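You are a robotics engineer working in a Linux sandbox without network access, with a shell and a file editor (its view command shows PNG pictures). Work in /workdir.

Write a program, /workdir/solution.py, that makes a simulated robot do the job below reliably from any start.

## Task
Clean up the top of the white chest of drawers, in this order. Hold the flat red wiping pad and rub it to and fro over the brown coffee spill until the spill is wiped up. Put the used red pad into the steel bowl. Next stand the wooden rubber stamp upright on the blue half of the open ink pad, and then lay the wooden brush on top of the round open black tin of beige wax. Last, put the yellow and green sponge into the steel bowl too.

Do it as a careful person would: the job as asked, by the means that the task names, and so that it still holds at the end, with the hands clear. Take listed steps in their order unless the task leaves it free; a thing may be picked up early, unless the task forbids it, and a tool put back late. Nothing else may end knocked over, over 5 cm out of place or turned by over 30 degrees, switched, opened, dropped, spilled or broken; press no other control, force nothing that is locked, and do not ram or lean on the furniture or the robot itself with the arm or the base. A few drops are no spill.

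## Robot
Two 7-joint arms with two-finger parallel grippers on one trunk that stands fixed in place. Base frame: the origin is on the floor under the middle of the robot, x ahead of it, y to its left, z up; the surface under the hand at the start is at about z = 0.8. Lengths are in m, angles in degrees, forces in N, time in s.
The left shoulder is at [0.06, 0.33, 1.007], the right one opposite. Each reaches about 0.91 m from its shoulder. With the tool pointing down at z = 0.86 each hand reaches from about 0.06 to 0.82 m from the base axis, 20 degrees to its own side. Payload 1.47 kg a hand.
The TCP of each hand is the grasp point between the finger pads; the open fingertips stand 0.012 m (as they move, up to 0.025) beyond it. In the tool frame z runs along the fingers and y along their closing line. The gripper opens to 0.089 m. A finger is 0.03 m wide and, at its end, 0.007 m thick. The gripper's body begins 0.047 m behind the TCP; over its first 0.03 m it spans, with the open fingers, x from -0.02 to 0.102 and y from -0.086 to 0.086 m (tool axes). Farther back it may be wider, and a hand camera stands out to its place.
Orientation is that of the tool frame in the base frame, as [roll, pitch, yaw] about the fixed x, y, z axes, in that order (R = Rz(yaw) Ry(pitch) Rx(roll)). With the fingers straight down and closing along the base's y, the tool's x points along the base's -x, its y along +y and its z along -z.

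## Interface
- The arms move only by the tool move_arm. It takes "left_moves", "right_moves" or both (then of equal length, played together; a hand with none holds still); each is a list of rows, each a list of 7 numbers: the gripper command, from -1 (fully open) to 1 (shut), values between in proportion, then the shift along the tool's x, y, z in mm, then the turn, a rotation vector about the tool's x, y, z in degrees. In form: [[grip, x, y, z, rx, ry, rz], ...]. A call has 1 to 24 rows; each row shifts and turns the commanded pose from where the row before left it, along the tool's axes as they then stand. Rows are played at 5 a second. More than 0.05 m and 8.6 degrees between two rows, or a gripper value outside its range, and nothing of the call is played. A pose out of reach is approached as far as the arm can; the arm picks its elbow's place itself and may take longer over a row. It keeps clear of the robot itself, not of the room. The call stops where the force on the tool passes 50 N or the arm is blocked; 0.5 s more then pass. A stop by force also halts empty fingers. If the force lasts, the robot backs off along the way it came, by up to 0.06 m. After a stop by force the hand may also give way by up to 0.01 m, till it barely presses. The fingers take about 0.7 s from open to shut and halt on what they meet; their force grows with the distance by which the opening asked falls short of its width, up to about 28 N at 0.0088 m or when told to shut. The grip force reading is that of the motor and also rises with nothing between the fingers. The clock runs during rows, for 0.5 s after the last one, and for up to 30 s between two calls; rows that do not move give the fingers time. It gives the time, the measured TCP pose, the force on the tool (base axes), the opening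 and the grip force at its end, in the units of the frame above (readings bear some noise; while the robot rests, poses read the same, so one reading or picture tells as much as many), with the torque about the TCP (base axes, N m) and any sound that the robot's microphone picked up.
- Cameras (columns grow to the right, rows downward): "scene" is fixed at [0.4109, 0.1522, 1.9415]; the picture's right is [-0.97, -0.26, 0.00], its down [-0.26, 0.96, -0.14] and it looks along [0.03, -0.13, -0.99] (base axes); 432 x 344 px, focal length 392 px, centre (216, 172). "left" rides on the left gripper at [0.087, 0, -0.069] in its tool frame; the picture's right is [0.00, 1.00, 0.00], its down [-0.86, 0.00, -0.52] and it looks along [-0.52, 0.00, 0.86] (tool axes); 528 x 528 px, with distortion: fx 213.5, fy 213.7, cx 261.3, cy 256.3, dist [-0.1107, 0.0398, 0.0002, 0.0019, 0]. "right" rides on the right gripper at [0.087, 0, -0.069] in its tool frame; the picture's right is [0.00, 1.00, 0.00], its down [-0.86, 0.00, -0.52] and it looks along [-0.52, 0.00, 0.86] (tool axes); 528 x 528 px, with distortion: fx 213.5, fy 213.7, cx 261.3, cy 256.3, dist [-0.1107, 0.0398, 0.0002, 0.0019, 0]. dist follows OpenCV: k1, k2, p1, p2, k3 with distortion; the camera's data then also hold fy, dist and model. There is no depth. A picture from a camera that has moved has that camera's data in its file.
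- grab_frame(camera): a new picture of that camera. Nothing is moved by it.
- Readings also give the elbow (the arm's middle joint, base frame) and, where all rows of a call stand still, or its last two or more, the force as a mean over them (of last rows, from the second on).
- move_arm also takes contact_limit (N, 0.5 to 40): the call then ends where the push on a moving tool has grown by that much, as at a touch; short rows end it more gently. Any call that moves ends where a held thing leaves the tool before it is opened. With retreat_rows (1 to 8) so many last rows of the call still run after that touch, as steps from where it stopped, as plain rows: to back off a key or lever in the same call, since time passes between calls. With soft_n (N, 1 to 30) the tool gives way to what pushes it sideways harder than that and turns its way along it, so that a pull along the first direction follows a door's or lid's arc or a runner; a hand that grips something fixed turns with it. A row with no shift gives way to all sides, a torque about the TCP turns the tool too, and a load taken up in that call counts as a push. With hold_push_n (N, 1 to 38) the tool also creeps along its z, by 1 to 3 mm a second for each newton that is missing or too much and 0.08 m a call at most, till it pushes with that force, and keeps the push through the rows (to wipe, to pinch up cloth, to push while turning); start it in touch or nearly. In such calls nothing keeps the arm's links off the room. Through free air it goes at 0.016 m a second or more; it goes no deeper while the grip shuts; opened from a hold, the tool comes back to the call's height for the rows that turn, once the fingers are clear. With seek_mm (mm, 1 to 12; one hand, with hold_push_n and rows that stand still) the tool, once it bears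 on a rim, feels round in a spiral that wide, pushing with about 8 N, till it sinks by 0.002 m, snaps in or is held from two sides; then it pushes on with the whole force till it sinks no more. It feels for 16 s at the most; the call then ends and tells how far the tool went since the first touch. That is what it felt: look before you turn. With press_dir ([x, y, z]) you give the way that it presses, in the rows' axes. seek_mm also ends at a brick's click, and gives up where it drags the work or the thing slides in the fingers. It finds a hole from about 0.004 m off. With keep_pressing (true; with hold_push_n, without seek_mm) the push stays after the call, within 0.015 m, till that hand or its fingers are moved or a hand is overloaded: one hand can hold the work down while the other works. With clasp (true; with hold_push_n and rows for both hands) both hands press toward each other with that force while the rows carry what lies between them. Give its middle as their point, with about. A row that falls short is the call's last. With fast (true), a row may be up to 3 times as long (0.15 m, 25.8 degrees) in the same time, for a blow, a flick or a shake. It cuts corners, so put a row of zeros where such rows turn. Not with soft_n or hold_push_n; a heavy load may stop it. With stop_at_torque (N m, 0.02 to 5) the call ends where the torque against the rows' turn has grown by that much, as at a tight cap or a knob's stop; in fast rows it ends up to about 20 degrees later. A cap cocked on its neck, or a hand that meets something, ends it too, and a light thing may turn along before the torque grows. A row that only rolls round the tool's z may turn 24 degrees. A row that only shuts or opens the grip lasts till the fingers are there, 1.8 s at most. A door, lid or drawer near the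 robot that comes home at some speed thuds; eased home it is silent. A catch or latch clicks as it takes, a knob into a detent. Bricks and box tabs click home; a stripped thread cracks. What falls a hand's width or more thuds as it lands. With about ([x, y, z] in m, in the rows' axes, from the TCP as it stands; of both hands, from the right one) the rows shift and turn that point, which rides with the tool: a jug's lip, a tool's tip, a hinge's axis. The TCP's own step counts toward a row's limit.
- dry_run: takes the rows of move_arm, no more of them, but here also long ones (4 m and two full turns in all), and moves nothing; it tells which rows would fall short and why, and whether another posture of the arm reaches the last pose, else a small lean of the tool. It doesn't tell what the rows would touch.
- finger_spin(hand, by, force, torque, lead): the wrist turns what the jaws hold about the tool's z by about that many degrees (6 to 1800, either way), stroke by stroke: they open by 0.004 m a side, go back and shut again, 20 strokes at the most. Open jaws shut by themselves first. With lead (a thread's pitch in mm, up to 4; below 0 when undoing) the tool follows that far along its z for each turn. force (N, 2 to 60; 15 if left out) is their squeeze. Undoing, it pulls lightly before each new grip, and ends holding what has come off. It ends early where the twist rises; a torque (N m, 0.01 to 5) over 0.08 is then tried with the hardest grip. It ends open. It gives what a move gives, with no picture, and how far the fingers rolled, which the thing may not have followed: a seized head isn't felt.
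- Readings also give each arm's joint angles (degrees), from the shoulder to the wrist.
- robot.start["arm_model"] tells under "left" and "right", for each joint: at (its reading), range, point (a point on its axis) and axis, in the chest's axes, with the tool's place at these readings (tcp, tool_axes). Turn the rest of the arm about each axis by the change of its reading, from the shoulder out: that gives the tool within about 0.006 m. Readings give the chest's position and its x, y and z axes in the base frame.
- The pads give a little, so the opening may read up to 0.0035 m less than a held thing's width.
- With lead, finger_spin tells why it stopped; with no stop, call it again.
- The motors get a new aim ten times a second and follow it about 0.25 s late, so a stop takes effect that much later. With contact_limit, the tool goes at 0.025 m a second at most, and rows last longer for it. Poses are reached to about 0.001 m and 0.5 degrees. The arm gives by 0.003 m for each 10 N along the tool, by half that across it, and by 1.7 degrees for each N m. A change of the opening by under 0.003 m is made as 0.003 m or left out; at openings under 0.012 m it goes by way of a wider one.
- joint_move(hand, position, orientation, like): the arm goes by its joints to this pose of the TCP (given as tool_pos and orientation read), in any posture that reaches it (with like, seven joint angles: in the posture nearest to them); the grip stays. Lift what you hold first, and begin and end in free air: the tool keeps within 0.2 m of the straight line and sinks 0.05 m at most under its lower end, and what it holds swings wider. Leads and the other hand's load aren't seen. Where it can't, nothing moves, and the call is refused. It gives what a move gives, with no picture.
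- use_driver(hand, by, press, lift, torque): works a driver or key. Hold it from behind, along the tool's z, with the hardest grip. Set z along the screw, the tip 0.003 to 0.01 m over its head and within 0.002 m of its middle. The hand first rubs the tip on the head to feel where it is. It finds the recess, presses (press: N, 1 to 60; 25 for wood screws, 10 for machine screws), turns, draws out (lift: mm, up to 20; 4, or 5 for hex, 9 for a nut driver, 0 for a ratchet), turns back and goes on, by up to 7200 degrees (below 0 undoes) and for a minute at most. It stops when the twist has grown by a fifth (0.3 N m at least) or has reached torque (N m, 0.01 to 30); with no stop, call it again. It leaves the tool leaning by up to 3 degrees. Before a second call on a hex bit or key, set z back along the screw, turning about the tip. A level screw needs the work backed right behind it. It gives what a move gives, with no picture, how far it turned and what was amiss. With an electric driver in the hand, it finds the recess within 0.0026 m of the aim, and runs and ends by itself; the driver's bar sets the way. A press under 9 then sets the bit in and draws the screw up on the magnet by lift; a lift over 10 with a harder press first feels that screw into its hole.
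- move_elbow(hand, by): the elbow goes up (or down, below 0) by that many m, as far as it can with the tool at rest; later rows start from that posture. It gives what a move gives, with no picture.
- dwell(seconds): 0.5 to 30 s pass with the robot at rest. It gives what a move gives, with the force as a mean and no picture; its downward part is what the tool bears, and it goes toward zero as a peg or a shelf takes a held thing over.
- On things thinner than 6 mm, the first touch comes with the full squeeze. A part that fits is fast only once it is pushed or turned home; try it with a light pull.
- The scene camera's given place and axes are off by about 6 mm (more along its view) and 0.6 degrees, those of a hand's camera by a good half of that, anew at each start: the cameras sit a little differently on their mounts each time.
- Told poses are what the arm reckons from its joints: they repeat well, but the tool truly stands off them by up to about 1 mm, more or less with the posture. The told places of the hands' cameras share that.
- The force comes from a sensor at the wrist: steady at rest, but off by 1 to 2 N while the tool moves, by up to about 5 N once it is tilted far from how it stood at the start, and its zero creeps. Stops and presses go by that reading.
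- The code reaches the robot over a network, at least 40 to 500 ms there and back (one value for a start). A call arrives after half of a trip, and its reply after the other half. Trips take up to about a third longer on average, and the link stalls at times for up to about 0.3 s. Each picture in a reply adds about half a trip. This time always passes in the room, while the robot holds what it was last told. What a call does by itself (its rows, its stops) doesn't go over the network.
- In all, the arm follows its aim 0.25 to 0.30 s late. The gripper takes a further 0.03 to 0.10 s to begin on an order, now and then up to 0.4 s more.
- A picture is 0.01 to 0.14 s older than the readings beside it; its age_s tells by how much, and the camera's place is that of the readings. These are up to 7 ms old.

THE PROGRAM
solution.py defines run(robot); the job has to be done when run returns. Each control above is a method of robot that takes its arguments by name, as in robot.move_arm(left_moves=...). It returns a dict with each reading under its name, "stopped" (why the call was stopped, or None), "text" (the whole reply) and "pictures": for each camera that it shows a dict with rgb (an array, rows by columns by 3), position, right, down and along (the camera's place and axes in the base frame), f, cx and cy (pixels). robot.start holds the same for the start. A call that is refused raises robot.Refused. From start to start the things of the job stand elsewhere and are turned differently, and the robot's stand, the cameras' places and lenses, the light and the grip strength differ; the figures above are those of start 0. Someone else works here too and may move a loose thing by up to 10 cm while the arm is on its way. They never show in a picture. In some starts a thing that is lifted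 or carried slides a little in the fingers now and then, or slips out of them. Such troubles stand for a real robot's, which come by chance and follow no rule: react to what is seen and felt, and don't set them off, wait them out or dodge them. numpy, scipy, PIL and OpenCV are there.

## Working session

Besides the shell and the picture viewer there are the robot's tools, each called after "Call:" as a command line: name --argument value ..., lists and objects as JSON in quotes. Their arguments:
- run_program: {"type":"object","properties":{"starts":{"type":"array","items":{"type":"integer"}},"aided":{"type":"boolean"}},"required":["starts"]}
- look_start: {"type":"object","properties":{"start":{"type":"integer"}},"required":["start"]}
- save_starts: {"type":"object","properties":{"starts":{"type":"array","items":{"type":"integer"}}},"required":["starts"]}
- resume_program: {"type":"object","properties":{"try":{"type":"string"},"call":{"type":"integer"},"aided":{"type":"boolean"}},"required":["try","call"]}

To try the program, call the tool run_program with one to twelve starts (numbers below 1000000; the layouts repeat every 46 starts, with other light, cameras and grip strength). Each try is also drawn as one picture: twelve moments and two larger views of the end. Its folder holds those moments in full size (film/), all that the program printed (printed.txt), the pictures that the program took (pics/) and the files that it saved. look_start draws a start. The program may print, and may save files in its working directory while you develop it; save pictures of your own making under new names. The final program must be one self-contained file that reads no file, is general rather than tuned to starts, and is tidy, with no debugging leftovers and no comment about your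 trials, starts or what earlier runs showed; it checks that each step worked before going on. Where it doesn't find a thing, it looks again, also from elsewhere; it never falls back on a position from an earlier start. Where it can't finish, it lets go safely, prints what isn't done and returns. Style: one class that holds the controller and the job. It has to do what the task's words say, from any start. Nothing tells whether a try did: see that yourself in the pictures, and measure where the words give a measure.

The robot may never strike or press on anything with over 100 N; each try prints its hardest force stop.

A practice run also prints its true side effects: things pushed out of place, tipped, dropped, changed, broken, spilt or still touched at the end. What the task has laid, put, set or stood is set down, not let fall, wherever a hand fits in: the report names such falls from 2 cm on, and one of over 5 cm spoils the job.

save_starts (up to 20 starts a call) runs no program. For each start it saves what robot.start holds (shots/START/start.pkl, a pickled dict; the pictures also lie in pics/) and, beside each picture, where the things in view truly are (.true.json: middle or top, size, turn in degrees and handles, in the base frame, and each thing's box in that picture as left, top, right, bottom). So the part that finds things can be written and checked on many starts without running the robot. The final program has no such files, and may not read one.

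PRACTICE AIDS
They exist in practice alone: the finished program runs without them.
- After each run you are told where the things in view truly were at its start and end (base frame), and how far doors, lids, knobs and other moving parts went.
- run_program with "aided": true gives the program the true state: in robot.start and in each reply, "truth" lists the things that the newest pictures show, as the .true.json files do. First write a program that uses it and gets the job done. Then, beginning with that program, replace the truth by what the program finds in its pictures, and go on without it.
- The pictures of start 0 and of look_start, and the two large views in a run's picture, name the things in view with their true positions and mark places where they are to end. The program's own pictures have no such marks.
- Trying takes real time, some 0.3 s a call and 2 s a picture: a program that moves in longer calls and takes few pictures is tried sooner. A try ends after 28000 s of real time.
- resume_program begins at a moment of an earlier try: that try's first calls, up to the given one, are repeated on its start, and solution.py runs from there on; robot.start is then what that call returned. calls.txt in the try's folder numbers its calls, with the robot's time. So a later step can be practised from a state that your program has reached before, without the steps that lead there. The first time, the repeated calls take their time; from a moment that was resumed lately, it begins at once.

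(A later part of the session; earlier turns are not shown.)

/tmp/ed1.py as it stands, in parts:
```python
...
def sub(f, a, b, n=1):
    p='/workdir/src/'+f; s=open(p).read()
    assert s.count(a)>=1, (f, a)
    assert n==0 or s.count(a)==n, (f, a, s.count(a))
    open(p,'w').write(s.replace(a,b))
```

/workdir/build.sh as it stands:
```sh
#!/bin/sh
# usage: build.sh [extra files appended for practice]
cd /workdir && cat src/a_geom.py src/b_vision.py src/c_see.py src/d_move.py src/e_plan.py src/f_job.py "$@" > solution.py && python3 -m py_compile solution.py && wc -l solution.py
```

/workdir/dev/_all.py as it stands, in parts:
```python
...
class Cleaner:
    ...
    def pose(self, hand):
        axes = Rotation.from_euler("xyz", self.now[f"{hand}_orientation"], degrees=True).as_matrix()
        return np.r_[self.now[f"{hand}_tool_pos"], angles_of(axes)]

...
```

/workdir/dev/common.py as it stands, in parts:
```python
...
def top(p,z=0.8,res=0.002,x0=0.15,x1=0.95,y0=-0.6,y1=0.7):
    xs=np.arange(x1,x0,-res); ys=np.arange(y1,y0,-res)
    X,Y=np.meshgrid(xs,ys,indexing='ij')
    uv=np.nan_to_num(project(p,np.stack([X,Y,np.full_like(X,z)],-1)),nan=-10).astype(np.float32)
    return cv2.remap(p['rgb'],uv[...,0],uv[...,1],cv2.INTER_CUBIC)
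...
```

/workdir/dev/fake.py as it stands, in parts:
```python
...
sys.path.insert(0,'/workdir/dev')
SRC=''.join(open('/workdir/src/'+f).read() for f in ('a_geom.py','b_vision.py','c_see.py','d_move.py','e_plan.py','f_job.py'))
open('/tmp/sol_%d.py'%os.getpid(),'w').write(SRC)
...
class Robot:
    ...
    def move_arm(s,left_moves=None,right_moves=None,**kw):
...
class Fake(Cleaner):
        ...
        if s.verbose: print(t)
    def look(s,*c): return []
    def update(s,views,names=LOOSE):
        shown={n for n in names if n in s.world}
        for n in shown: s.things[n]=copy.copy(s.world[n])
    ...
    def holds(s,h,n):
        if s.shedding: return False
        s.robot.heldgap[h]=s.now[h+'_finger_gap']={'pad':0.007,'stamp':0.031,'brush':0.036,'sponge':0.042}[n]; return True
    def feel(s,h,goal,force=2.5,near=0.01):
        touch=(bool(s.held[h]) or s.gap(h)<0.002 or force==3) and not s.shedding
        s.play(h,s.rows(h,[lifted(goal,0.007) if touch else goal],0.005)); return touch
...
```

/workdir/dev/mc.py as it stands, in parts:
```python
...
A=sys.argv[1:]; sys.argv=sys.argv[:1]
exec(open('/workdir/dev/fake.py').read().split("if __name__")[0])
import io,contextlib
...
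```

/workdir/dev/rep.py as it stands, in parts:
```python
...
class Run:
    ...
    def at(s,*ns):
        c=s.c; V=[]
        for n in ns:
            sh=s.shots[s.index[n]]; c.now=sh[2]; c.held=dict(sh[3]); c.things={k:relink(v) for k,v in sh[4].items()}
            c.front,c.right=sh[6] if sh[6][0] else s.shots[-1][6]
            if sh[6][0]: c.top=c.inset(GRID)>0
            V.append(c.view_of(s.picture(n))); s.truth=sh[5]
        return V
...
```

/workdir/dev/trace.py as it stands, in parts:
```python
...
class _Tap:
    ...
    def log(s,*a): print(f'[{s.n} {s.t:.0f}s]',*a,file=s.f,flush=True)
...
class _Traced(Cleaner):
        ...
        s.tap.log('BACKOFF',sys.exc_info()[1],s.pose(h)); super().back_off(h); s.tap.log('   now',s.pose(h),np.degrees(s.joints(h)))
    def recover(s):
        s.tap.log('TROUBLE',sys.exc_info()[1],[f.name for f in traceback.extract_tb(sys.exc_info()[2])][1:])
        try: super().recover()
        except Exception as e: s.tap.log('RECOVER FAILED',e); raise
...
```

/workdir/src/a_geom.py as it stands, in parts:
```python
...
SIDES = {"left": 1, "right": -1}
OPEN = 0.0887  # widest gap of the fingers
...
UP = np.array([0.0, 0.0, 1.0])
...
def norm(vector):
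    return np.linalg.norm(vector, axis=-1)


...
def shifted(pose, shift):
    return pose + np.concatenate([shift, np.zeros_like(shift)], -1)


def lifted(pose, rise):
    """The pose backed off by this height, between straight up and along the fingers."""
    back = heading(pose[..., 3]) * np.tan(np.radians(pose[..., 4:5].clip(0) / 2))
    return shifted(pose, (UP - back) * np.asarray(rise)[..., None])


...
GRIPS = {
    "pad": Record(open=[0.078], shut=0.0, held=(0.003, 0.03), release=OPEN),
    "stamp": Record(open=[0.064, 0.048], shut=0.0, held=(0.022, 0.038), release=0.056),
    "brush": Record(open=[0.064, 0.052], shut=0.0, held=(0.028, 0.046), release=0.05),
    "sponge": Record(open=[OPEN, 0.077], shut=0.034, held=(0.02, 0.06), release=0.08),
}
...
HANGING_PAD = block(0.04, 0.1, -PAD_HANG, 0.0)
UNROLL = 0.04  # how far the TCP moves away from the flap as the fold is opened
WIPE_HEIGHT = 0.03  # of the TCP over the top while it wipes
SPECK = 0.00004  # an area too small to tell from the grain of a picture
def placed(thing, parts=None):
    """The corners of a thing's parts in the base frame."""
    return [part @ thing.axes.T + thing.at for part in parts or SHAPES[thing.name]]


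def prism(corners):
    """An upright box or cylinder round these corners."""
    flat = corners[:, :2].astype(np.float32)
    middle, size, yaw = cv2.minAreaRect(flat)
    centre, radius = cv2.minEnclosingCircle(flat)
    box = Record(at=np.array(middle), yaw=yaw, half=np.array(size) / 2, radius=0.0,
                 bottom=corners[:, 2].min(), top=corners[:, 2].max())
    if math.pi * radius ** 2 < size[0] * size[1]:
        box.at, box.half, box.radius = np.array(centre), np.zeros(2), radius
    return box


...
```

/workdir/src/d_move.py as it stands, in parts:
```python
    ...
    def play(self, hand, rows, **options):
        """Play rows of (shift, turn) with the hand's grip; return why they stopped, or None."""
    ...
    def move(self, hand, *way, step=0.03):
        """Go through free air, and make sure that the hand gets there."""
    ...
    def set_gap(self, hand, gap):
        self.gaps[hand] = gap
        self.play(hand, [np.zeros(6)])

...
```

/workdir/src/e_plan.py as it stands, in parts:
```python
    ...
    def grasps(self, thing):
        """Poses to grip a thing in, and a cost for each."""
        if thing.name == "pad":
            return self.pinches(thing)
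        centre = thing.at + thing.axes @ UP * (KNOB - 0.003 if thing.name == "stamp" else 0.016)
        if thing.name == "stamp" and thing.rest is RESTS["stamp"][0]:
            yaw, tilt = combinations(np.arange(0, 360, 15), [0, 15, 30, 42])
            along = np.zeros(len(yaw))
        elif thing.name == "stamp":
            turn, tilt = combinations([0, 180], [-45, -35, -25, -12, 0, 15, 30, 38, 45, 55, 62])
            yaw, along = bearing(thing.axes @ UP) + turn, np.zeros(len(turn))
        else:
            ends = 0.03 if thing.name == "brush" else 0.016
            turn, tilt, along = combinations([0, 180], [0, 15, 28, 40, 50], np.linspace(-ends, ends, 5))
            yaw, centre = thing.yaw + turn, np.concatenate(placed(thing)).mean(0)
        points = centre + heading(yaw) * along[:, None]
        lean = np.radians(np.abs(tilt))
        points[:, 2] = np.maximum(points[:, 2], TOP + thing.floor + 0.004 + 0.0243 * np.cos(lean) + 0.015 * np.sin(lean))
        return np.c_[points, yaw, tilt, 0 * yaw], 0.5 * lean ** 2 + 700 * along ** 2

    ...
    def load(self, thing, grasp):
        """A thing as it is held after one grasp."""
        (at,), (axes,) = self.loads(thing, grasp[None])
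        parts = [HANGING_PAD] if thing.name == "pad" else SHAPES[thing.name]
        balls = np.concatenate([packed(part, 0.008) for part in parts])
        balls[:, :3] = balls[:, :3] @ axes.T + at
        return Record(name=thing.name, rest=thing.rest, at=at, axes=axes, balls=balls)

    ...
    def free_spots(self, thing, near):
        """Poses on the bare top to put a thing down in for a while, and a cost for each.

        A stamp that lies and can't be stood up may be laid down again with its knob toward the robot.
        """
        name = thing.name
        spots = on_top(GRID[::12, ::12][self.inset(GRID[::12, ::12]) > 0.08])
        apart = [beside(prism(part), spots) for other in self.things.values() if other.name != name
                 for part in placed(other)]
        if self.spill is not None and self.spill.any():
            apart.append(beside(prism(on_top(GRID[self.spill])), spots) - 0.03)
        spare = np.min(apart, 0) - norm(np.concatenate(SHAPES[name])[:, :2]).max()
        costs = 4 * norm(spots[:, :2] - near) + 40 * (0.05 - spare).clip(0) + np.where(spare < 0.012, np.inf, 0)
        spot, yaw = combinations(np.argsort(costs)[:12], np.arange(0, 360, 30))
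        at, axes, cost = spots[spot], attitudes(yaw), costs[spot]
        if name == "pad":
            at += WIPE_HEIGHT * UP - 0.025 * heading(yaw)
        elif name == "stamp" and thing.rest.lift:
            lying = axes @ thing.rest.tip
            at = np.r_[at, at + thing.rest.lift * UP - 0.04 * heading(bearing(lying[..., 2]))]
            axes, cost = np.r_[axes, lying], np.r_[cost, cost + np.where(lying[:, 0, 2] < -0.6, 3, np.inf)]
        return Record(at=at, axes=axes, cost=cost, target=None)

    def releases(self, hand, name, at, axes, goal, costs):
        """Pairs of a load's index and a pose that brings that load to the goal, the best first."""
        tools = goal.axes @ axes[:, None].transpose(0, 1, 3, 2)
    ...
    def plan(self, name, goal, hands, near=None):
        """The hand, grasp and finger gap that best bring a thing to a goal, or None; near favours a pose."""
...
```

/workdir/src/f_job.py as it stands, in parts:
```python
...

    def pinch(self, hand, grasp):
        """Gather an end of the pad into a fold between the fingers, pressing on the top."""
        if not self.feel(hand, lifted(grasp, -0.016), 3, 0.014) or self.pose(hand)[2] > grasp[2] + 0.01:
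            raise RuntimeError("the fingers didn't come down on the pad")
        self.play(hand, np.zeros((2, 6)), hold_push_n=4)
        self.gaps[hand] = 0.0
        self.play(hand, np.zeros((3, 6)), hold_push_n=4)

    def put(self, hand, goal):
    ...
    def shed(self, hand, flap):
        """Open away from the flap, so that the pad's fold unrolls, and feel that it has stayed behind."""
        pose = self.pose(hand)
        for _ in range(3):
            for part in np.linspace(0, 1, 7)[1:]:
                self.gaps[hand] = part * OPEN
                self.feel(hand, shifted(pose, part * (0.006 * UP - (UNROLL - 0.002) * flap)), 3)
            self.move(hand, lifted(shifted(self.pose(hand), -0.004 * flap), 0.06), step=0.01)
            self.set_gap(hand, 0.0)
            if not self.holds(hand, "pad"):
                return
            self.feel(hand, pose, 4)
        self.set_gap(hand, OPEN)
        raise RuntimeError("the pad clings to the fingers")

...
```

Call:
resume_program --try "033_start92" --call 43 --aided true

```text
start 92: the program ran to its end; ended at 93 s after 1 calls; force stops 0; side effects: scouring pad was let fall 3 cm into its place; picture: runs/034_start92/film.png
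truly, at the start (base frame, m): scouring pad middle [0.431, -0.134, 0.805], turned 123.0 degrees; steel bowl middle [0.693, -0.281, 0.848], turned 95.0 degrees; rubber stamp middle [0.434, 0.168, 0.839], turned 62.0 degrees; ink pad middle [0.603, 0.147, 0.807], turned -173.0 degrees; pale wax brush middle [0.613, -0.071, 0.818], turned 113.0 degrees; open tin of shoe wax middle [0.789, 0.064, 0.809], turned 11.0 degrees; sponge middle [0.604, 0.326, 0.816]; proofer spray trigger middle [0.43, -0.301, 0.98], turned to -0.0 degrees (shut 0.0, open 20.0); job card middle [0.43, 0.35, 0.801], turned -85.0 degrees; proofer spray middle [0.43, -0.332, 0.912], turned -90.0 degrees; ink pad lid middle [0.611, 0.074, 0.802], turned to 180.0 degrees (shut 0.0, open 180.0); cream cleaner middle [0.676, -0.086, 1.513], turned -91.0 degrees
truly, at the end (base frame, m): scouring pad middle [0.693, -0.27, 0.847]; steel bowl middle [0.693, -0.281, 0.848], turned 95.0 degrees; rubber stamp middle [0.434, 0.168, 0.839], turned 62.0 degrees; ink pad middle [0.603, 0.147, 0.807], turned -173.0 degrees; pale wax brush middle [0.613, -0.071, 0.818], turned 113.0 degrees; open tin of shoe wax middle [0.789, 0.064, 0.809], turned 11.0 degrees; sponge middle [0.604, 0.326, 0.816], turned -25.0 degrees; proofer spray middle [0.43, -0.332, 0.912], turned -90.0 degrees; job card middle [0.43, 0.35, 0.801], turned -85.0 degrees; measuring jug middle [0.635, 0.49, 0.872], turned 0.0 degrees; navy shoelace middle [0.473, 0.527, 0.802]; dial middle [0.71, 0.35, 0.848], turned to 0.0 degrees (shut 0.0, open 355.0)
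truly, parts that move: proofer spray trigger turns from 0 (shut) to 20 (open) degrees: -0 at the start, -0 to -0 on the way, -0 at the end; ink pad lid turns from 0 (shut) to 180 (open) degrees: 180 at the start, 180 to 180 on the way, 180 at the end; dial turns from 0 (shut) to 355 (open) degrees: 0 at the start, 0 to 0 on the way, 0 at the end; top right supply chest drawer slides from 0 (shut) to 393 (open) mm: 0 at the start, 0 to 0 on the way, 0 at the end; second right supply chest drawer slides from 0 (shut) to 393 (open) mm: 0 at the start, 0 to 0 on the way, 0 at the end; top left supply chest drawer slides from 0 (shut) to 393 (open) mm: 0 at the start, 0 to 0 on the way, 0 at the end; hot tap turns from 0 (shut) to 85 (open) degrees: 0 at the start, 0 to 0 on the way, 0 at the end; tap spout turns from 0 (shut) to 60 (open) degrees: 0 at the start, 0 to 0 on the way, 0 at the end
```

```bash
cd /workdir; cat > solution.py <<'EOF'
import numpy as np
def run(robot):
    def shot(tag):
        r=robot.grab_frame(camera='right')
        tr=r.get('truth') or []
        if isinstance(tr,dict): tr=tr.get('things',[])
        p=[t for t in tr if t['name']=='scouring pad']
        print(tag,r['right_tool_pos'],r['right_ft_force'],r['right_finger_gap'],{k:p[0][k] for k in p[0] if k in('centre','foot_top_z','size')} if p else None)
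    shot('open')
    for i in range(6):
        robot.move_arm(right_moves=[[-1,0,-0.7,-10,0,0,0]]); shot(i)
    robot.move_arm(right_moves=[[1,0,0,0,0,0,0]]); shot('shut')
EOF
```

```text
(no output)
```

Call:
resume_program --try "033_start92" --call 38 --aided true

```text
start 92: the program crashed; ended at 81 s after 1 calls; force stops 0; side effects: scouring pad is still touched; picture: runs/035_start92/film.png
truly, at the start (base frame, m): scouring pad middle [0.431, -0.134, 0.805], turned 123.0 degrees; steel bowl middle [0.693, -0.281, 0.848], turned 95.0 degrees; rubber stamp middle [0.434, 0.168, 0.839], turned 62.0 degrees; ink pad middle [0.603, 0.147, 0.807], turned -173.0 degrees; pale wax brush middle [0.613, -0.071, 0.818], turned 113.0 degrees; open tin of shoe wax middle [0.789, 0.064, 0.809], turned 11.0 degrees; sponge middle [0.604, 0.326, 0.816]; proofer spray trigger middle [0.43, -0.301, 0.98], turned to -0.0 degrees (shut 0.0, open 20.0); job card middle [0.43, 0.35, 0.801], turned -85.0 degrees; proofer spray middle [0.43, -0.332, 0.912], turned -90.0 degrees; ink pad lid middle [0.611, 0.074, 0.802], turned to 180.0 degrees (shut 0.0, open 180.0); cream cleaner middle [0.676, -0.086, 1.513], turned -91.0 degrees
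truly, at the end (base frame, m): scouring pad middle [0.699, -0.313, 0.84]; steel bowl middle [0.693, -0.281, 0.848], turned 95.0 degrees; rubber stamp middle [0.434, 0.168, 0.839], turned 62.0 degrees; ink pad middle [0.603, 0.147, 0.807], turned -173.0 degrees; pale wax brush middle [0.613, -0.071, 0.818], turned 113.0 degrees; open tin of shoe wax middle [0.789, 0.064, 0.809], turned 11.0 degrees; sponge middle [0.604, 0.326, 0.816], turned -25.0 degrees; plug middle [0.782, -0.49, 0.873], turned -90.0 degrees; proofer spray middle [0.43, -0.332, 0.912], turned -90.0 degrees; top right supply chest drawer middle [0.521, -0.137, 0.68], slid to 0.0 (shut 0.0, open 0.393); ink pad lid middle [0.611, 0.074, 0.802], turned to 180.0 degrees (shut 0.0, open 180.0); job card middle [0.43, 0.35, 0.801], turned -85.0 degrees; measuring jug middle [0.635, 0.49, 0.872], turned 0.0 degrees; second right supply chest drawer middle [0.52, -0.137, 0.515], slid to 0.0 (shut 0.0, open 0.393); navy shoelace middle [0.473, 0.527, 0.802]; dial middle [0.71, 0.35, 0.848], turned to 0.0 degrees (shut 0.0, open 355.0)
truly, parts that move: proofer spray trigger turns from 0 (shut) to 20 (open) degrees: -0 at the start, -0 to -0 on the way, -0 at the end; ink pad lid turns from 0 (shut) to 180 (open) degrees: 180 at the start, 180 to 180 on the way, 180 at the end; dial turns from 0 (shut) to 355 (open) degrees: 0 at the start, 0 to 0 on the way, 0 at the end; top right supply chest drawer slides from 0 (shut) to 393 (open) mm: 0 at the start, 0 to 0 on the way, 0 at the end; second right supply chest drawer slides from 0 (shut) to 393 (open) mm: 0 at the start, 0 to 0 on the way, 0 at the end; top left supply chest drawer slides from 0 (shut) to 393 (open) mm: 0 at the start, 0 to 0 on the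 way, 0 at the end; hot tap turns from 0 (shut) to 85 (open) degrees: 0 at the start, 0 to 0 on the way, 0 at the end; tap spout turns from 0 (shut) to 60 (open) degrees: 0 at the start, 0 to 0 on the way, 0 at the end
Traceback (most recent call last):
  File "solution.py", line 9, in run
    shot('open')
    ~~~~^^^^^^^^
  File "solution.py", line 8, in shot
    print(tag,r['right_tool_pos'],r['right_ft_force'],r['right_finger_gap'],{k:p[0][k] for k in p[0] if k in('centre','foot_top_z','size')} if p else None)
              ~^^^^^^^^^^^^^^^^^^
KeyError: 'right_tool_pos'
```

```bash
cd /workdir; python3 - <<'EOF'
import cv2,glob,numpy as np
fs=sorted(glob.glob('/workdir/runs/035_start92/pics/*right.png'))
print(fs)
ims=[cv2.imread(f)[120:460,94:434] for f in fs[-8:]]
cv2.imwrite('/workdir/view/m.png',np.vstack([np.hstack(ims[:4]),np.hstack(ims[4:])]))
EOF
```

```text
['/workdir/runs/035_start92/pics/051_right.png']Traceback (most recent call last):
  File "<stdin>", line 5, in <module>
    return _nx.concatenate(arrs, 1, dtype=dtype, casting=casting)
           ~~~~~~~~~~~~~~~^^^^^^^^^^^^^^^^^^^^^^^^^^^^^^^^^^^^^^^
ValueError: need at least one array to concatenate
```

View /workdir/view/m.png

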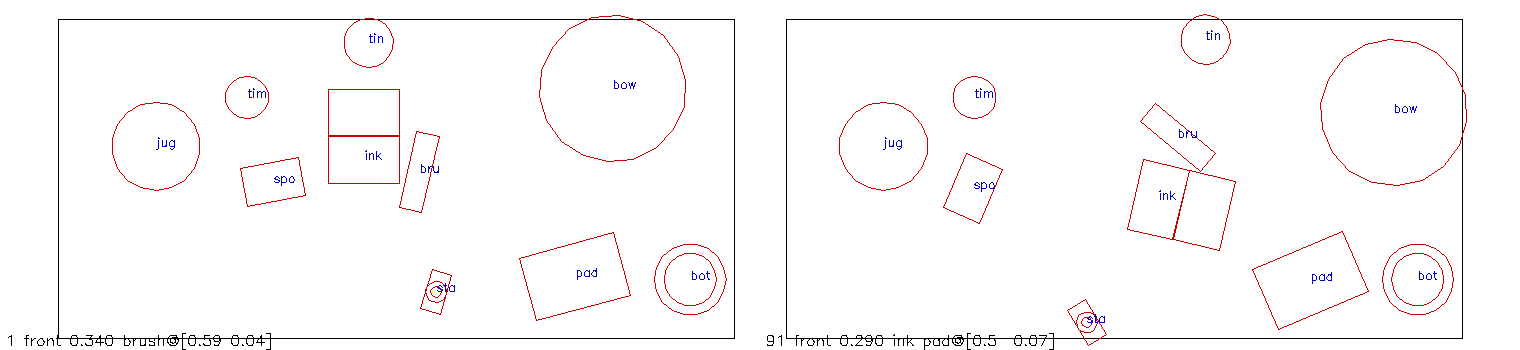

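```bash
cd /workdir; cat > solution.py <<'EOF'
import numpy as np
def run(robot):
    def shot(tag,m):
        r=robot.grab_frame(camera='right')
        tr=r.get('truth') or []
        if isinstance(tr,dict): tr=tr.get('things',[])
        p=[t for t in tr if t['name']=='scouring pad']
        print(tag,m['right_tool_pos'],m['right_ft_force'],m['right_finger_gap'],{k:p[0][k] for k in p[0] if k in('centre','foot_top_z','size')} if p else None)
    shot('open',robot.start)
    for i in range(6):
        shot(i,robot.move_arm(right_moves=[[-1,0,-0.7,-10,0,0,0]]))
    shot('shut',robot.move_arm(right_moves=[[1,0,0,0,0,0,0]]))
EOF
cat > dev/strip.py <<'EOF'
import cv2,glob,sys,numpy as np
fs=sorted(glob.glob('/workdir/runs/%s*/pics/*%s.png'%(sys.argv[1],sys.argv[2])))[-8:]
ims=[cv2.imread(f)[120:460,94:434] for f in fs]; ims+=[ims[0]*0]*(8-len(ims))
cv2.imwrite('/workdir/view/m.png',np.vstack([np.hstack(ims[:4]),np.hstack(ims[4:])]))
EOF
```

```text
(no output)
```

Call:
resume_program --try "033_start92" --call 38 --aided true

```text
start 92: the program ran to its end; ended at 94 s after 15 calls; force stops 0; side effects: scouring pad was let fall 2 cm into its place; picture: runs/036_start92/film.png
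truly, at the start (base frame, m): scouring pad middle [0.431, -0.134, 0.805], turned 123.0 degrees; steel bowl middle [0.693, -0.281, 0.848], turned 95.0 degrees; rubber stamp middle [0.434, 0.168, 0.839], turned 62.0 degrees; ink pad middle [0.603, 0.147, 0.807], turned -173.0 degrees; pale wax brush middle [0.613, -0.071, 0.818], turned 113.0 degrees; open tin of shoe wax middle [0.789, 0.064, 0.809], turned 11.0 degrees; sponge middle [0.604, 0.326, 0.816]; proofer spray trigger middle [0.43, -0.301, 0.98], turned to -0.0 degrees (shut 0.0, open 20.0); job card middle [0.43, 0.35, 0.801], turned -85.0 degrees; proofer spray middle [0.43, -0.332, 0.912], turned -90.0 degrees; ink pad lid middle [0.611, 0.074, 0.802], turned to 180.0 degrees (shut 0.0, open 180.0); cream cleaner middle [0.676, -0.086, 1.513], turned -91.0 degrees
truly, at the end (base frame, m): scouring pad middle [0.691, -0.272, 0.847]; steel bowl middle [0.693, -0.281, 0.848], turned 95.0 degrees; rubber stamp middle [0.434, 0.168, 0.839], turned 62.0 degrees; ink pad middle [0.603, 0.147, 0.807], turned -173.0 degrees; pale wax brush middle [0.613, -0.071, 0.818], turned 113.0 degrees; open tin of shoe wax middle [0.789, 0.064, 0.809], turned 11.0 degrees; sponge middle [0.604, 0.326, 0.816], turned -25.0 degrees; proofer spray trigger middle [0.43, -0.301, 0.98], turned to -0.0 degrees (shut 0.0, open 20.0); proofer spray middle [0.43, -0.332, 0.912], turned -90.0 degrees; top right supply chest drawer middle [0.521, -0.137, 0.68], slid to 0.0 (shut 0.0, open 0.393); ink pad lid middle [0.611, 0.074, 0.802], turned to 180.0 degrees (shut 0.0, open 180.0); job card middle [0.43, 0.35, 0.801], turned -85.0 degrees; measuring jug middle [0.635, 0.49, 0.872], turned 0.0 degrees; navy shoelace middle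 [0.473, 0.527, 0.802]; dial middle [0.71, 0.35, 0.848], turned to 0.0 degrees (shut 0.0, open 355.0)
truly, parts that move: proofer spray trigger turns from 0 (shut) to 20 (open) degrees: -0 at the start, -0 to -0 on the way, -0 at the end; ink pad lid turns from 0 (shut) to 180 (open) degrees: 180 at the start, 180 to 180 on the way, 180 at the end; top right supply chest drawer slides from 0 (shut) to 393 (open) mm: 0 at the start, 0 to 0 on the way, 0 at the end; dial turns from 0 (shut) to 355 (open) degrees: 0 at the start, 0 to 0 on the way, 0 at the end
open [0.6896, -0.2536, 0.8642] [0.1, 0.6, 0.4] 0.0888 {'centre': [0.699, -0.313, 0.84]}
0 [0.6892, -0.253, 0.8738] [0.0, 0.3, 0.1] 0.0888 {'centre': [0.698, -0.311, 0.847]}
1 [0.689, -0.252, 0.8836] [0.2, 0.5, 0.1] 0.0888 {'centre': [0.698, -0.308, 0.854]}
2 [0.6886, -0.2519, 0.8937] [0.1, 0.3, -0.1] 0.0888 {'centre': [0.697, -0.307, 0.862]}
3 [0.6892, -0.2508, 0.9039] [0.0, 0.3, -0.2] 0.0888 {'centre': [0.691, -0.272, 0.848]}
4 [0.6888, -0.2509, 0.9146] [0.1, 0.3, -0.1] 0.0888 {'centre': [0.691, -0.272, 0.847]}
5 [0.6884, -0.2499, 0.9234] [-0.1, 0.1, -0.2] 0.0888 {'centre': [0.691, -0.272, 0.847]}
shut [0.6888, -0.25, 0.924] [0.1, 0.1, 0.3] 0.0 {'centre': [0.691, -0.272, 0.847]}
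```

```bash
cd /workdir; python3 dev/strip.py 036 right
```

```text
(no output)
```

View /workdir/view/m.png

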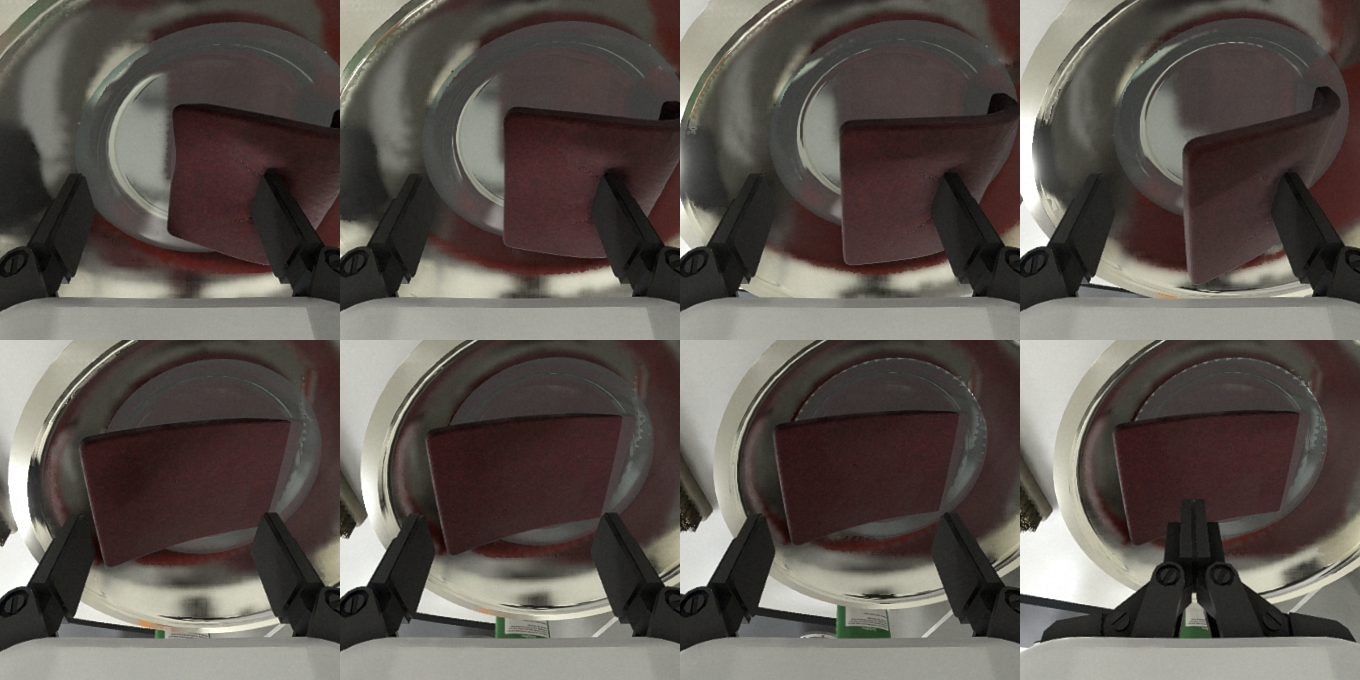

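```bash
cd /workdir; cat > solution.py <<'EOF'
import numpy as np
def run(robot):
    def shot(tag,m):
        r=robot.grab_frame(camera='right')
        tr=r.get('truth') or []
        if isinstance(tr,dict): tr=tr.get('things',[])
        p=[t for t in tr if t['name']=='scouring pad']
        print(tag,m['right_tool_pos'],m['right_ft_force'],m['right_finger_gap'],{k:p[0][k] for k in p[0] if k in('centre','foot_top_z','size')} if p else None)
    g=lambda gap:1-2*gap/0.0887
    for gap in (0.07,0.05,0.03):
        shot(gap,robot.move_arm(right_moves=[[g(gap),0,-3,-6,0,0,0]],contact_limit=3))
    for i in range(4):
        shot(i,robot.move_arm(right_moves=[[g(gap),0,0,-11,0,0,0]]))
    shot('shut',robot.move_arm(right_moves=[[1,0,0,0,0,0,0]]))
EOF
```

```text
(no output)
```

Call:
resume_program --try "033_start92" --call 38 --aided true

```text
start 92: the program ran to its end; ended at 95 s after 16 calls; force stops 0; side effects: none; picture: runs/037_start92/film.png
truly, at the start (base frame, m): scouring pad middle [0.431, -0.134, 0.805], turned 123.0 degrees; steel bowl middle [0.693, -0.281, 0.848], turned 95.0 degrees; rubber stamp middle [0.434, 0.168, 0.839], turned 62.0 degrees; ink pad middle [0.603, 0.147, 0.807], turned -173.0 degrees; pale wax brush middle [0.613, -0.071, 0.818], turned 113.0 degrees; open tin of shoe wax middle [0.789, 0.064, 0.809], turned 11.0 degrees; sponge middle [0.604, 0.326, 0.816]; proofer spray trigger middle [0.43, -0.301, 0.98], turned to -0.0 degrees (shut 0.0, open 20.0); job card middle [0.43, 0.35, 0.801], turned -85.0 degrees; proofer spray middle [0.43, -0.332, 0.912], turned -90.0 degrees; ink pad lid middle [0.611, 0.074, 0.802], turned to 180.0 degrees (shut 0.0, open 180.0); cream cleaner middle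 [0.676, -0.086, 1.513], turned -91.0 degrees
truly, at the end (base frame, m): scouring pad middle [0.695, -0.29, 0.845]; steel bowl middle [0.693, -0.281, 0.848], turned 95.0 degrees; rubber stamp middle [0.434, 0.168, 0.839], turned 62.0 degrees; ink pad middle [0.603, 0.147, 0.807], turned -173.0 degrees; pale wax brush middle [0.613, -0.071, 0.818], turned 113.0 degrees; open tin of shoe wax middle [0.789, 0.064, 0.809], turned 11.0 degrees; sponge middle [0.604, 0.326, 0.816], turned -25.0 degrees; proofer spray trigger middle [0.43, -0.301, 0.98], turned to -0.0 degrees (shut 0.0, open 20.0); proofer spray middle [0.43, -0.332, 0.912], turned -90.0 degrees; top right supply chest drawer middle [0.521, -0.137, 0.68], slid to 0.0 (shut 0.0, open 0.393); ink pad lid middle [0.611, 0.074, 0.802], turned to 180.0 degrees (shut 0.0, open 180.0); job card middle [0.43, 0.35, 0.801], turned -85.0 degrees; measuring jug middle [0.635, 0.49, 0.872], turned 0.0 degrees; navy shoelace middle [0.473, 0.527, 0.802]; dial middle [0.71, 0.35, 0.848], turned to 0.0 degrees (shut 0.0, open 355.0)
truly, parts that move: proofer spray trigger turns from 0 (shut) to 20 (open) degrees: -0 at the start, -0 to -0 on the way, -0 at the end; ink pad lid turns from 0 (shut) to 180 (open) degrees: 180 at the start, 180 to 180 on the way, 180 at the end; top right supply chest drawer slides from 0 (shut) to 393 (open) mm: 0 at the start, 0 to 0 on the way, 0 at the end; dial turns from 0 (shut) to 355 (open) degrees: 0 at the start, 0 to 0 on the way, 0 at the end
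0.07 [0.6891, -0.2506, 0.8698] [0.0, 0.6, 0.2] 0.0696 {'centre': [0.696, -0.303, 0.839]}
0.05 [0.6881, -0.2482, 0.8763] [0.2, 0.3, 0.2] 0.0499 {'centre': [0.691, -0.281, 0.839]}
0.03 [0.6879, -0.245, 0.8822] [0.4, -0.6, 0.3] 0.0301 {'centre': [0.69, -0.274, 0.847]}
0 [0.6874, -0.2449, 0.8929] [-0.2, 0.4, -0.1] 0.0301 {'centre': [0.695, -0.29, 0.846]}
1 [0.6875, -0.2445, 0.9044] [0.0, 0.1, 0.3] 0.0301 {'centre': [0.695, -0.29, 0.845]}
2 [0.687, -0.2447, 0.915] [0.1, 0.4, 0.0] 0.0301 {'centre': [0.695, -0.29, 0.845]}
3 [0.6869, -0.2448, 0.9257] [0.2, 0.2, -0.2] 0.0301 {'centre': [0.695, -0.29, 0.845]}
shut [0.6871, -0.2449, 0.9262] [0.1, -0.1, 0.0] 0.0 {'centre': [0.695, -0.29, 0.845]}
```

```bash
cd /workdir; python3 dev/strip.py 037 right
```

```text
(no output)
```

View /workdir/view/m.png

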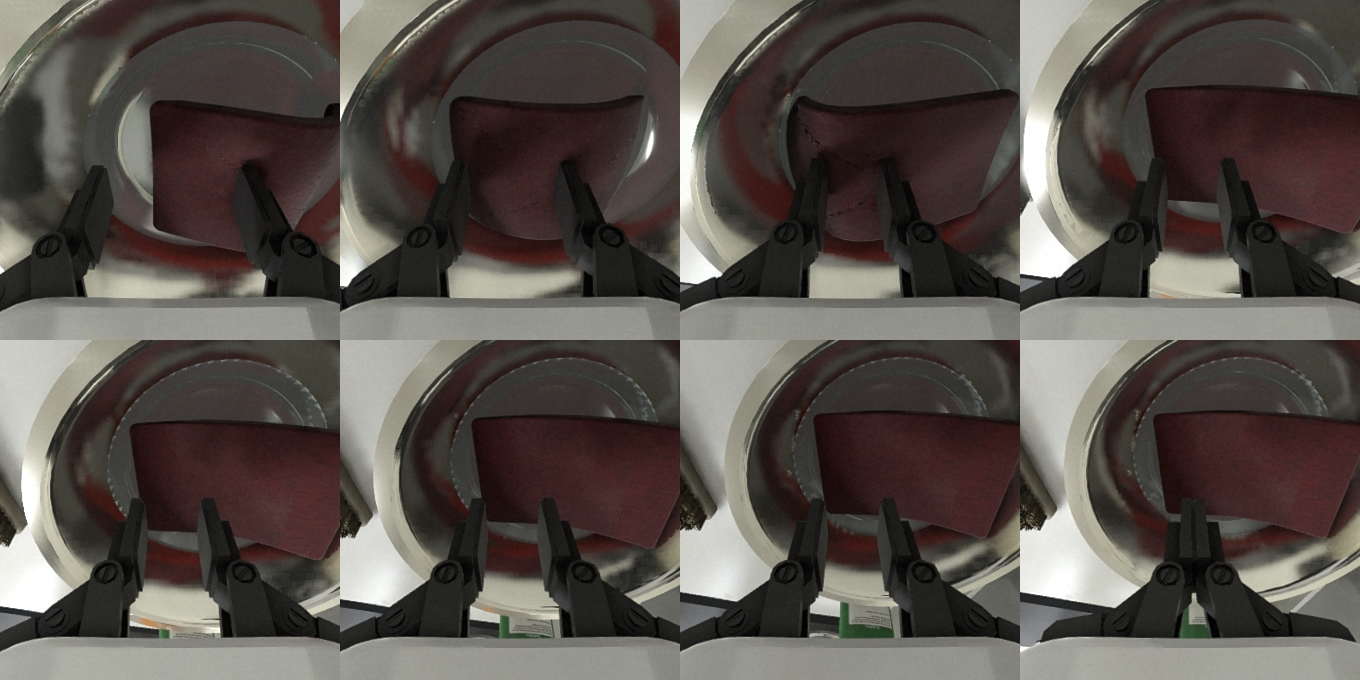

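```bash
cd /workdir; cat > /tmp/e36.py <<'EOF'
exec(open('/tmp/ed1.py').read())
sub('a_geom.py','''UNROLL = 0.04  # how far the TCP moves away from the flap as the fold is opened
''','')
sub('a_geom.py','''SPECK = ''','''# To let it go, step by step: the finger gap, and the TCP's way from the flap and up. The fold
# unrolls as the outer finger opens, and the pad springs flat as the inner one draws back.
UNROLL = 0.046
SHEDDING = np.r_[np.linspace(0, [OPEN, 0.038, 0.006], 7)[1:], [[0.07, 0.042, 0.012], [0.055, UNROLL, 0.018]]]
SPECK = ''')
sub('f_job.py','''        """Open away from the flap, so that the pad's fold unrolls, and feel that it has stayed behind."""''','''        """Let the pad's fold unroll, and feel that the pad has stayed behind."""''')
sub('f_job.py','''            for part in np.linspace(0, 1, 7)[1:]:
                self.gaps[hand] = part * OPEN
                self.feel(hand, shifted(pose, part * (0.006 * UP - (UNROLL - 0.002) * flap)), 3)
            self.move(hand, lifted(shifted(self.pose(hand), -0.004 * flap), 0.06), step=0.01)
''','''            for gap, away, rise in SHEDDING:
                self.gaps[hand] = gap
                self.feel(hand, shifted(pose, rise * UP - away * flap), 3)
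            self.move(hand, lifted(self.pose(hand), 0.052), step=0.01)
''')
sub('f_job.py','''        if name == "pad":
            self.pinch(hand, grasp)
        elif self.feel(hand, grasp) and self.pose(hand)[2] > grasp[2] + 0.005:
            raise RuntimeError(f"a finger met something beside the {name}")
        else:
            self.set_gap(hand, GRIPS[name].shut)
        if not self.holds(hand, name):
            self.set_gap(hand, plan.gap)
            raise RuntimeError(f"the grip missed the {name}")
''','''        self.grip(hand, name, grasp)
        if not self.holds(hand, name):
            self.set_gap(hand, plan.gap)
            raise RuntimeError(f"the grip missed the {name}")
''')
sub('f_job.py','''    def pinch(self, hand, grasp):
        """Gather an end of the pad into a fold between the fingers, pressing on the top."""
        if not self.feel(hand, lifted(grasp, -0.016), 3, 0.014) or self.pose(hand)[2] > grasp[2] + 0.01:
            raise RuntimeError("the fingers didn't come down on the pad")
        self.play(hand, np.zeros((2, 6)), hold_push_n=4)
        self.gaps[hand] = 0.0
        self.play(hand, np.zeros((3, 6)), hold_push_n=4)
''','''    def grip(self, hand, name, grasp):
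        """Come down by feel, see that the thing is still there, and shut the fingers.

        The pad's end is gathered into a fold, with the fingers pressing on the top.
        """
        if name == "pad":
            if not self.feel(hand, lifted(grasp, -0.016), 3, 0.014) or self.pose(hand)[2] > grasp[2] + 0.01:
                raise RuntimeError("the fingers didn't come down on the pad")
        elif self.feel(hand, grasp) and self.pose(hand)[2] > grasp[2] + 0.005:
            raise RuntimeError(f"a finger met something beside the {name}")
        seen = self.find(name, self.look(*SIDES))
        if seen and norm(middle_of(seen) - middle_of(self.things[name])) > 0.02:
            self.aim = None
            raise RuntimeError(f"the {name} has moved")
        if name == "pad":
            self.play(hand, np.zeros((2, 6)), hold_push_n=4)
            self.gaps[hand] = GRIPS[name].shut
            self.play(hand, np.zeros((3, 6)), hold_push_n=4)
        else:
            self.set_gap(hand, GRIPS[name].shut)
''')
sub('a_geom.py','''def prism(corners):''','''def middle_of(thing):
    return np.concatenate(placed(thing)).mean(0)


def prism(corners):''')
sub('e_plan.py','np.concatenate(placed(thing)).mean(0)','middle_of(thing)')
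EOF
python3 /tmp/e36.py; python3 - <<'EOF'
s=open('/workdir/dev/trace.py').read()
s=s.replace("    def recover(s):","""    def grip(s,h,name,g):
        f=s.find
        def find(n,v):
            r=f(n,v); s.tap.log('  LASTLOOK',n,r and f'd{1000*norm(middle_of(r)-middle_of(s.things[n])):.0f} q{r.quality:.2f} shown{r.shown:.2f} up{r.axes[:,2]@s.things[n].axes[:,2]:.1f}'); return r
        s.find=find
        try: super().grip(h,name,g)
        finally: del s.find
    def recover(s):""")
open('/workdir/dev/trace.py','w').write(s)
s=open('/workdir/dev/fake.py').read()
s=s.replace("    def look(s,*c): return []\n","    def look(s,*c): return []\n    def find(s,n,v): return s.world.get(n)\n")
open('/workdir/dev/fake.py','w').write(s)
EOF
cat > /tmp/bb.py <<'EOF'
exec(open('/workdir/dev/rep.py').read())
rows=[]
for d in sorted(glob.glob('/workdir/runs/02[689]_*')+glob.glob('/workdir/runs/033_*')):
    S=pickle.load(open(d+'/shots.pkl','rb')); seen=[]
    for a,b in zip(S,S[1:]):
        t=b[4].get('bowl')
        if t is not None and 'steel bowl' in a[5] and not any(np.allclose(t.at,x) for x in seen):
            seen.append(t.at); e=(t.at[:2]-a[5]['steel bowl']['centre'][:2])*1000
            held=[l.name for l in a[3].values() if l]
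            rows.append((len(seen)==1,'pad' in held,'sponge' in held,*e,t.sure))
r=np.array(rows,float)
for nm,m in (('first',r[:,0]>0),('pad',r[:,1]>0),('sponge',r[:,2]>0),('other',r[:,:3].sum(1)==0)):
    print(nm,m.sum(),r[m,3:].mean(0),r[m,3:].std(0))
EOF
python3 /tmp/bb.py; python3 dev/fake.py 0 35 10 | cut -c1-100,250-
```

```text
first 36 [ 2.111 -3.278  3.476] [2.885 4.147 0.382]
pad 5 [-0.4   -0.6    1.846] [3.499 5.817 0.106]
sponge 15 [5.133 0.467 2.451] [4.66  5.427 0.132]
other 25 [ 3.52  -1.     2.209] [3.859 5.485 0.384]
0 cpu 8 sim 183 calls 81 pad r g[33 0 -4] r[-0 0 -0] | stroke 15 0.08 1.00 | stamp l g[0 0 0] r[-55 
35 cpu 7 sim 151 calls 67 pad r g[111  0  4] r[-0 12 0] | stroke 165 0.10 1.00 | stamp l g[285  0  0
10 cpu 10 sim 220 calls 96 SHOVE ink pad [0.017 0.017] | pad r g[-6 0 4] r[-0 0 -0] | stroke 45 0.07onge r g[120 15  0] r[-0 -0 0] ['All done.']
```

```bash
cd /workdir; ./build.sh dev/trace.py
```

```text
1744 solution.py
```

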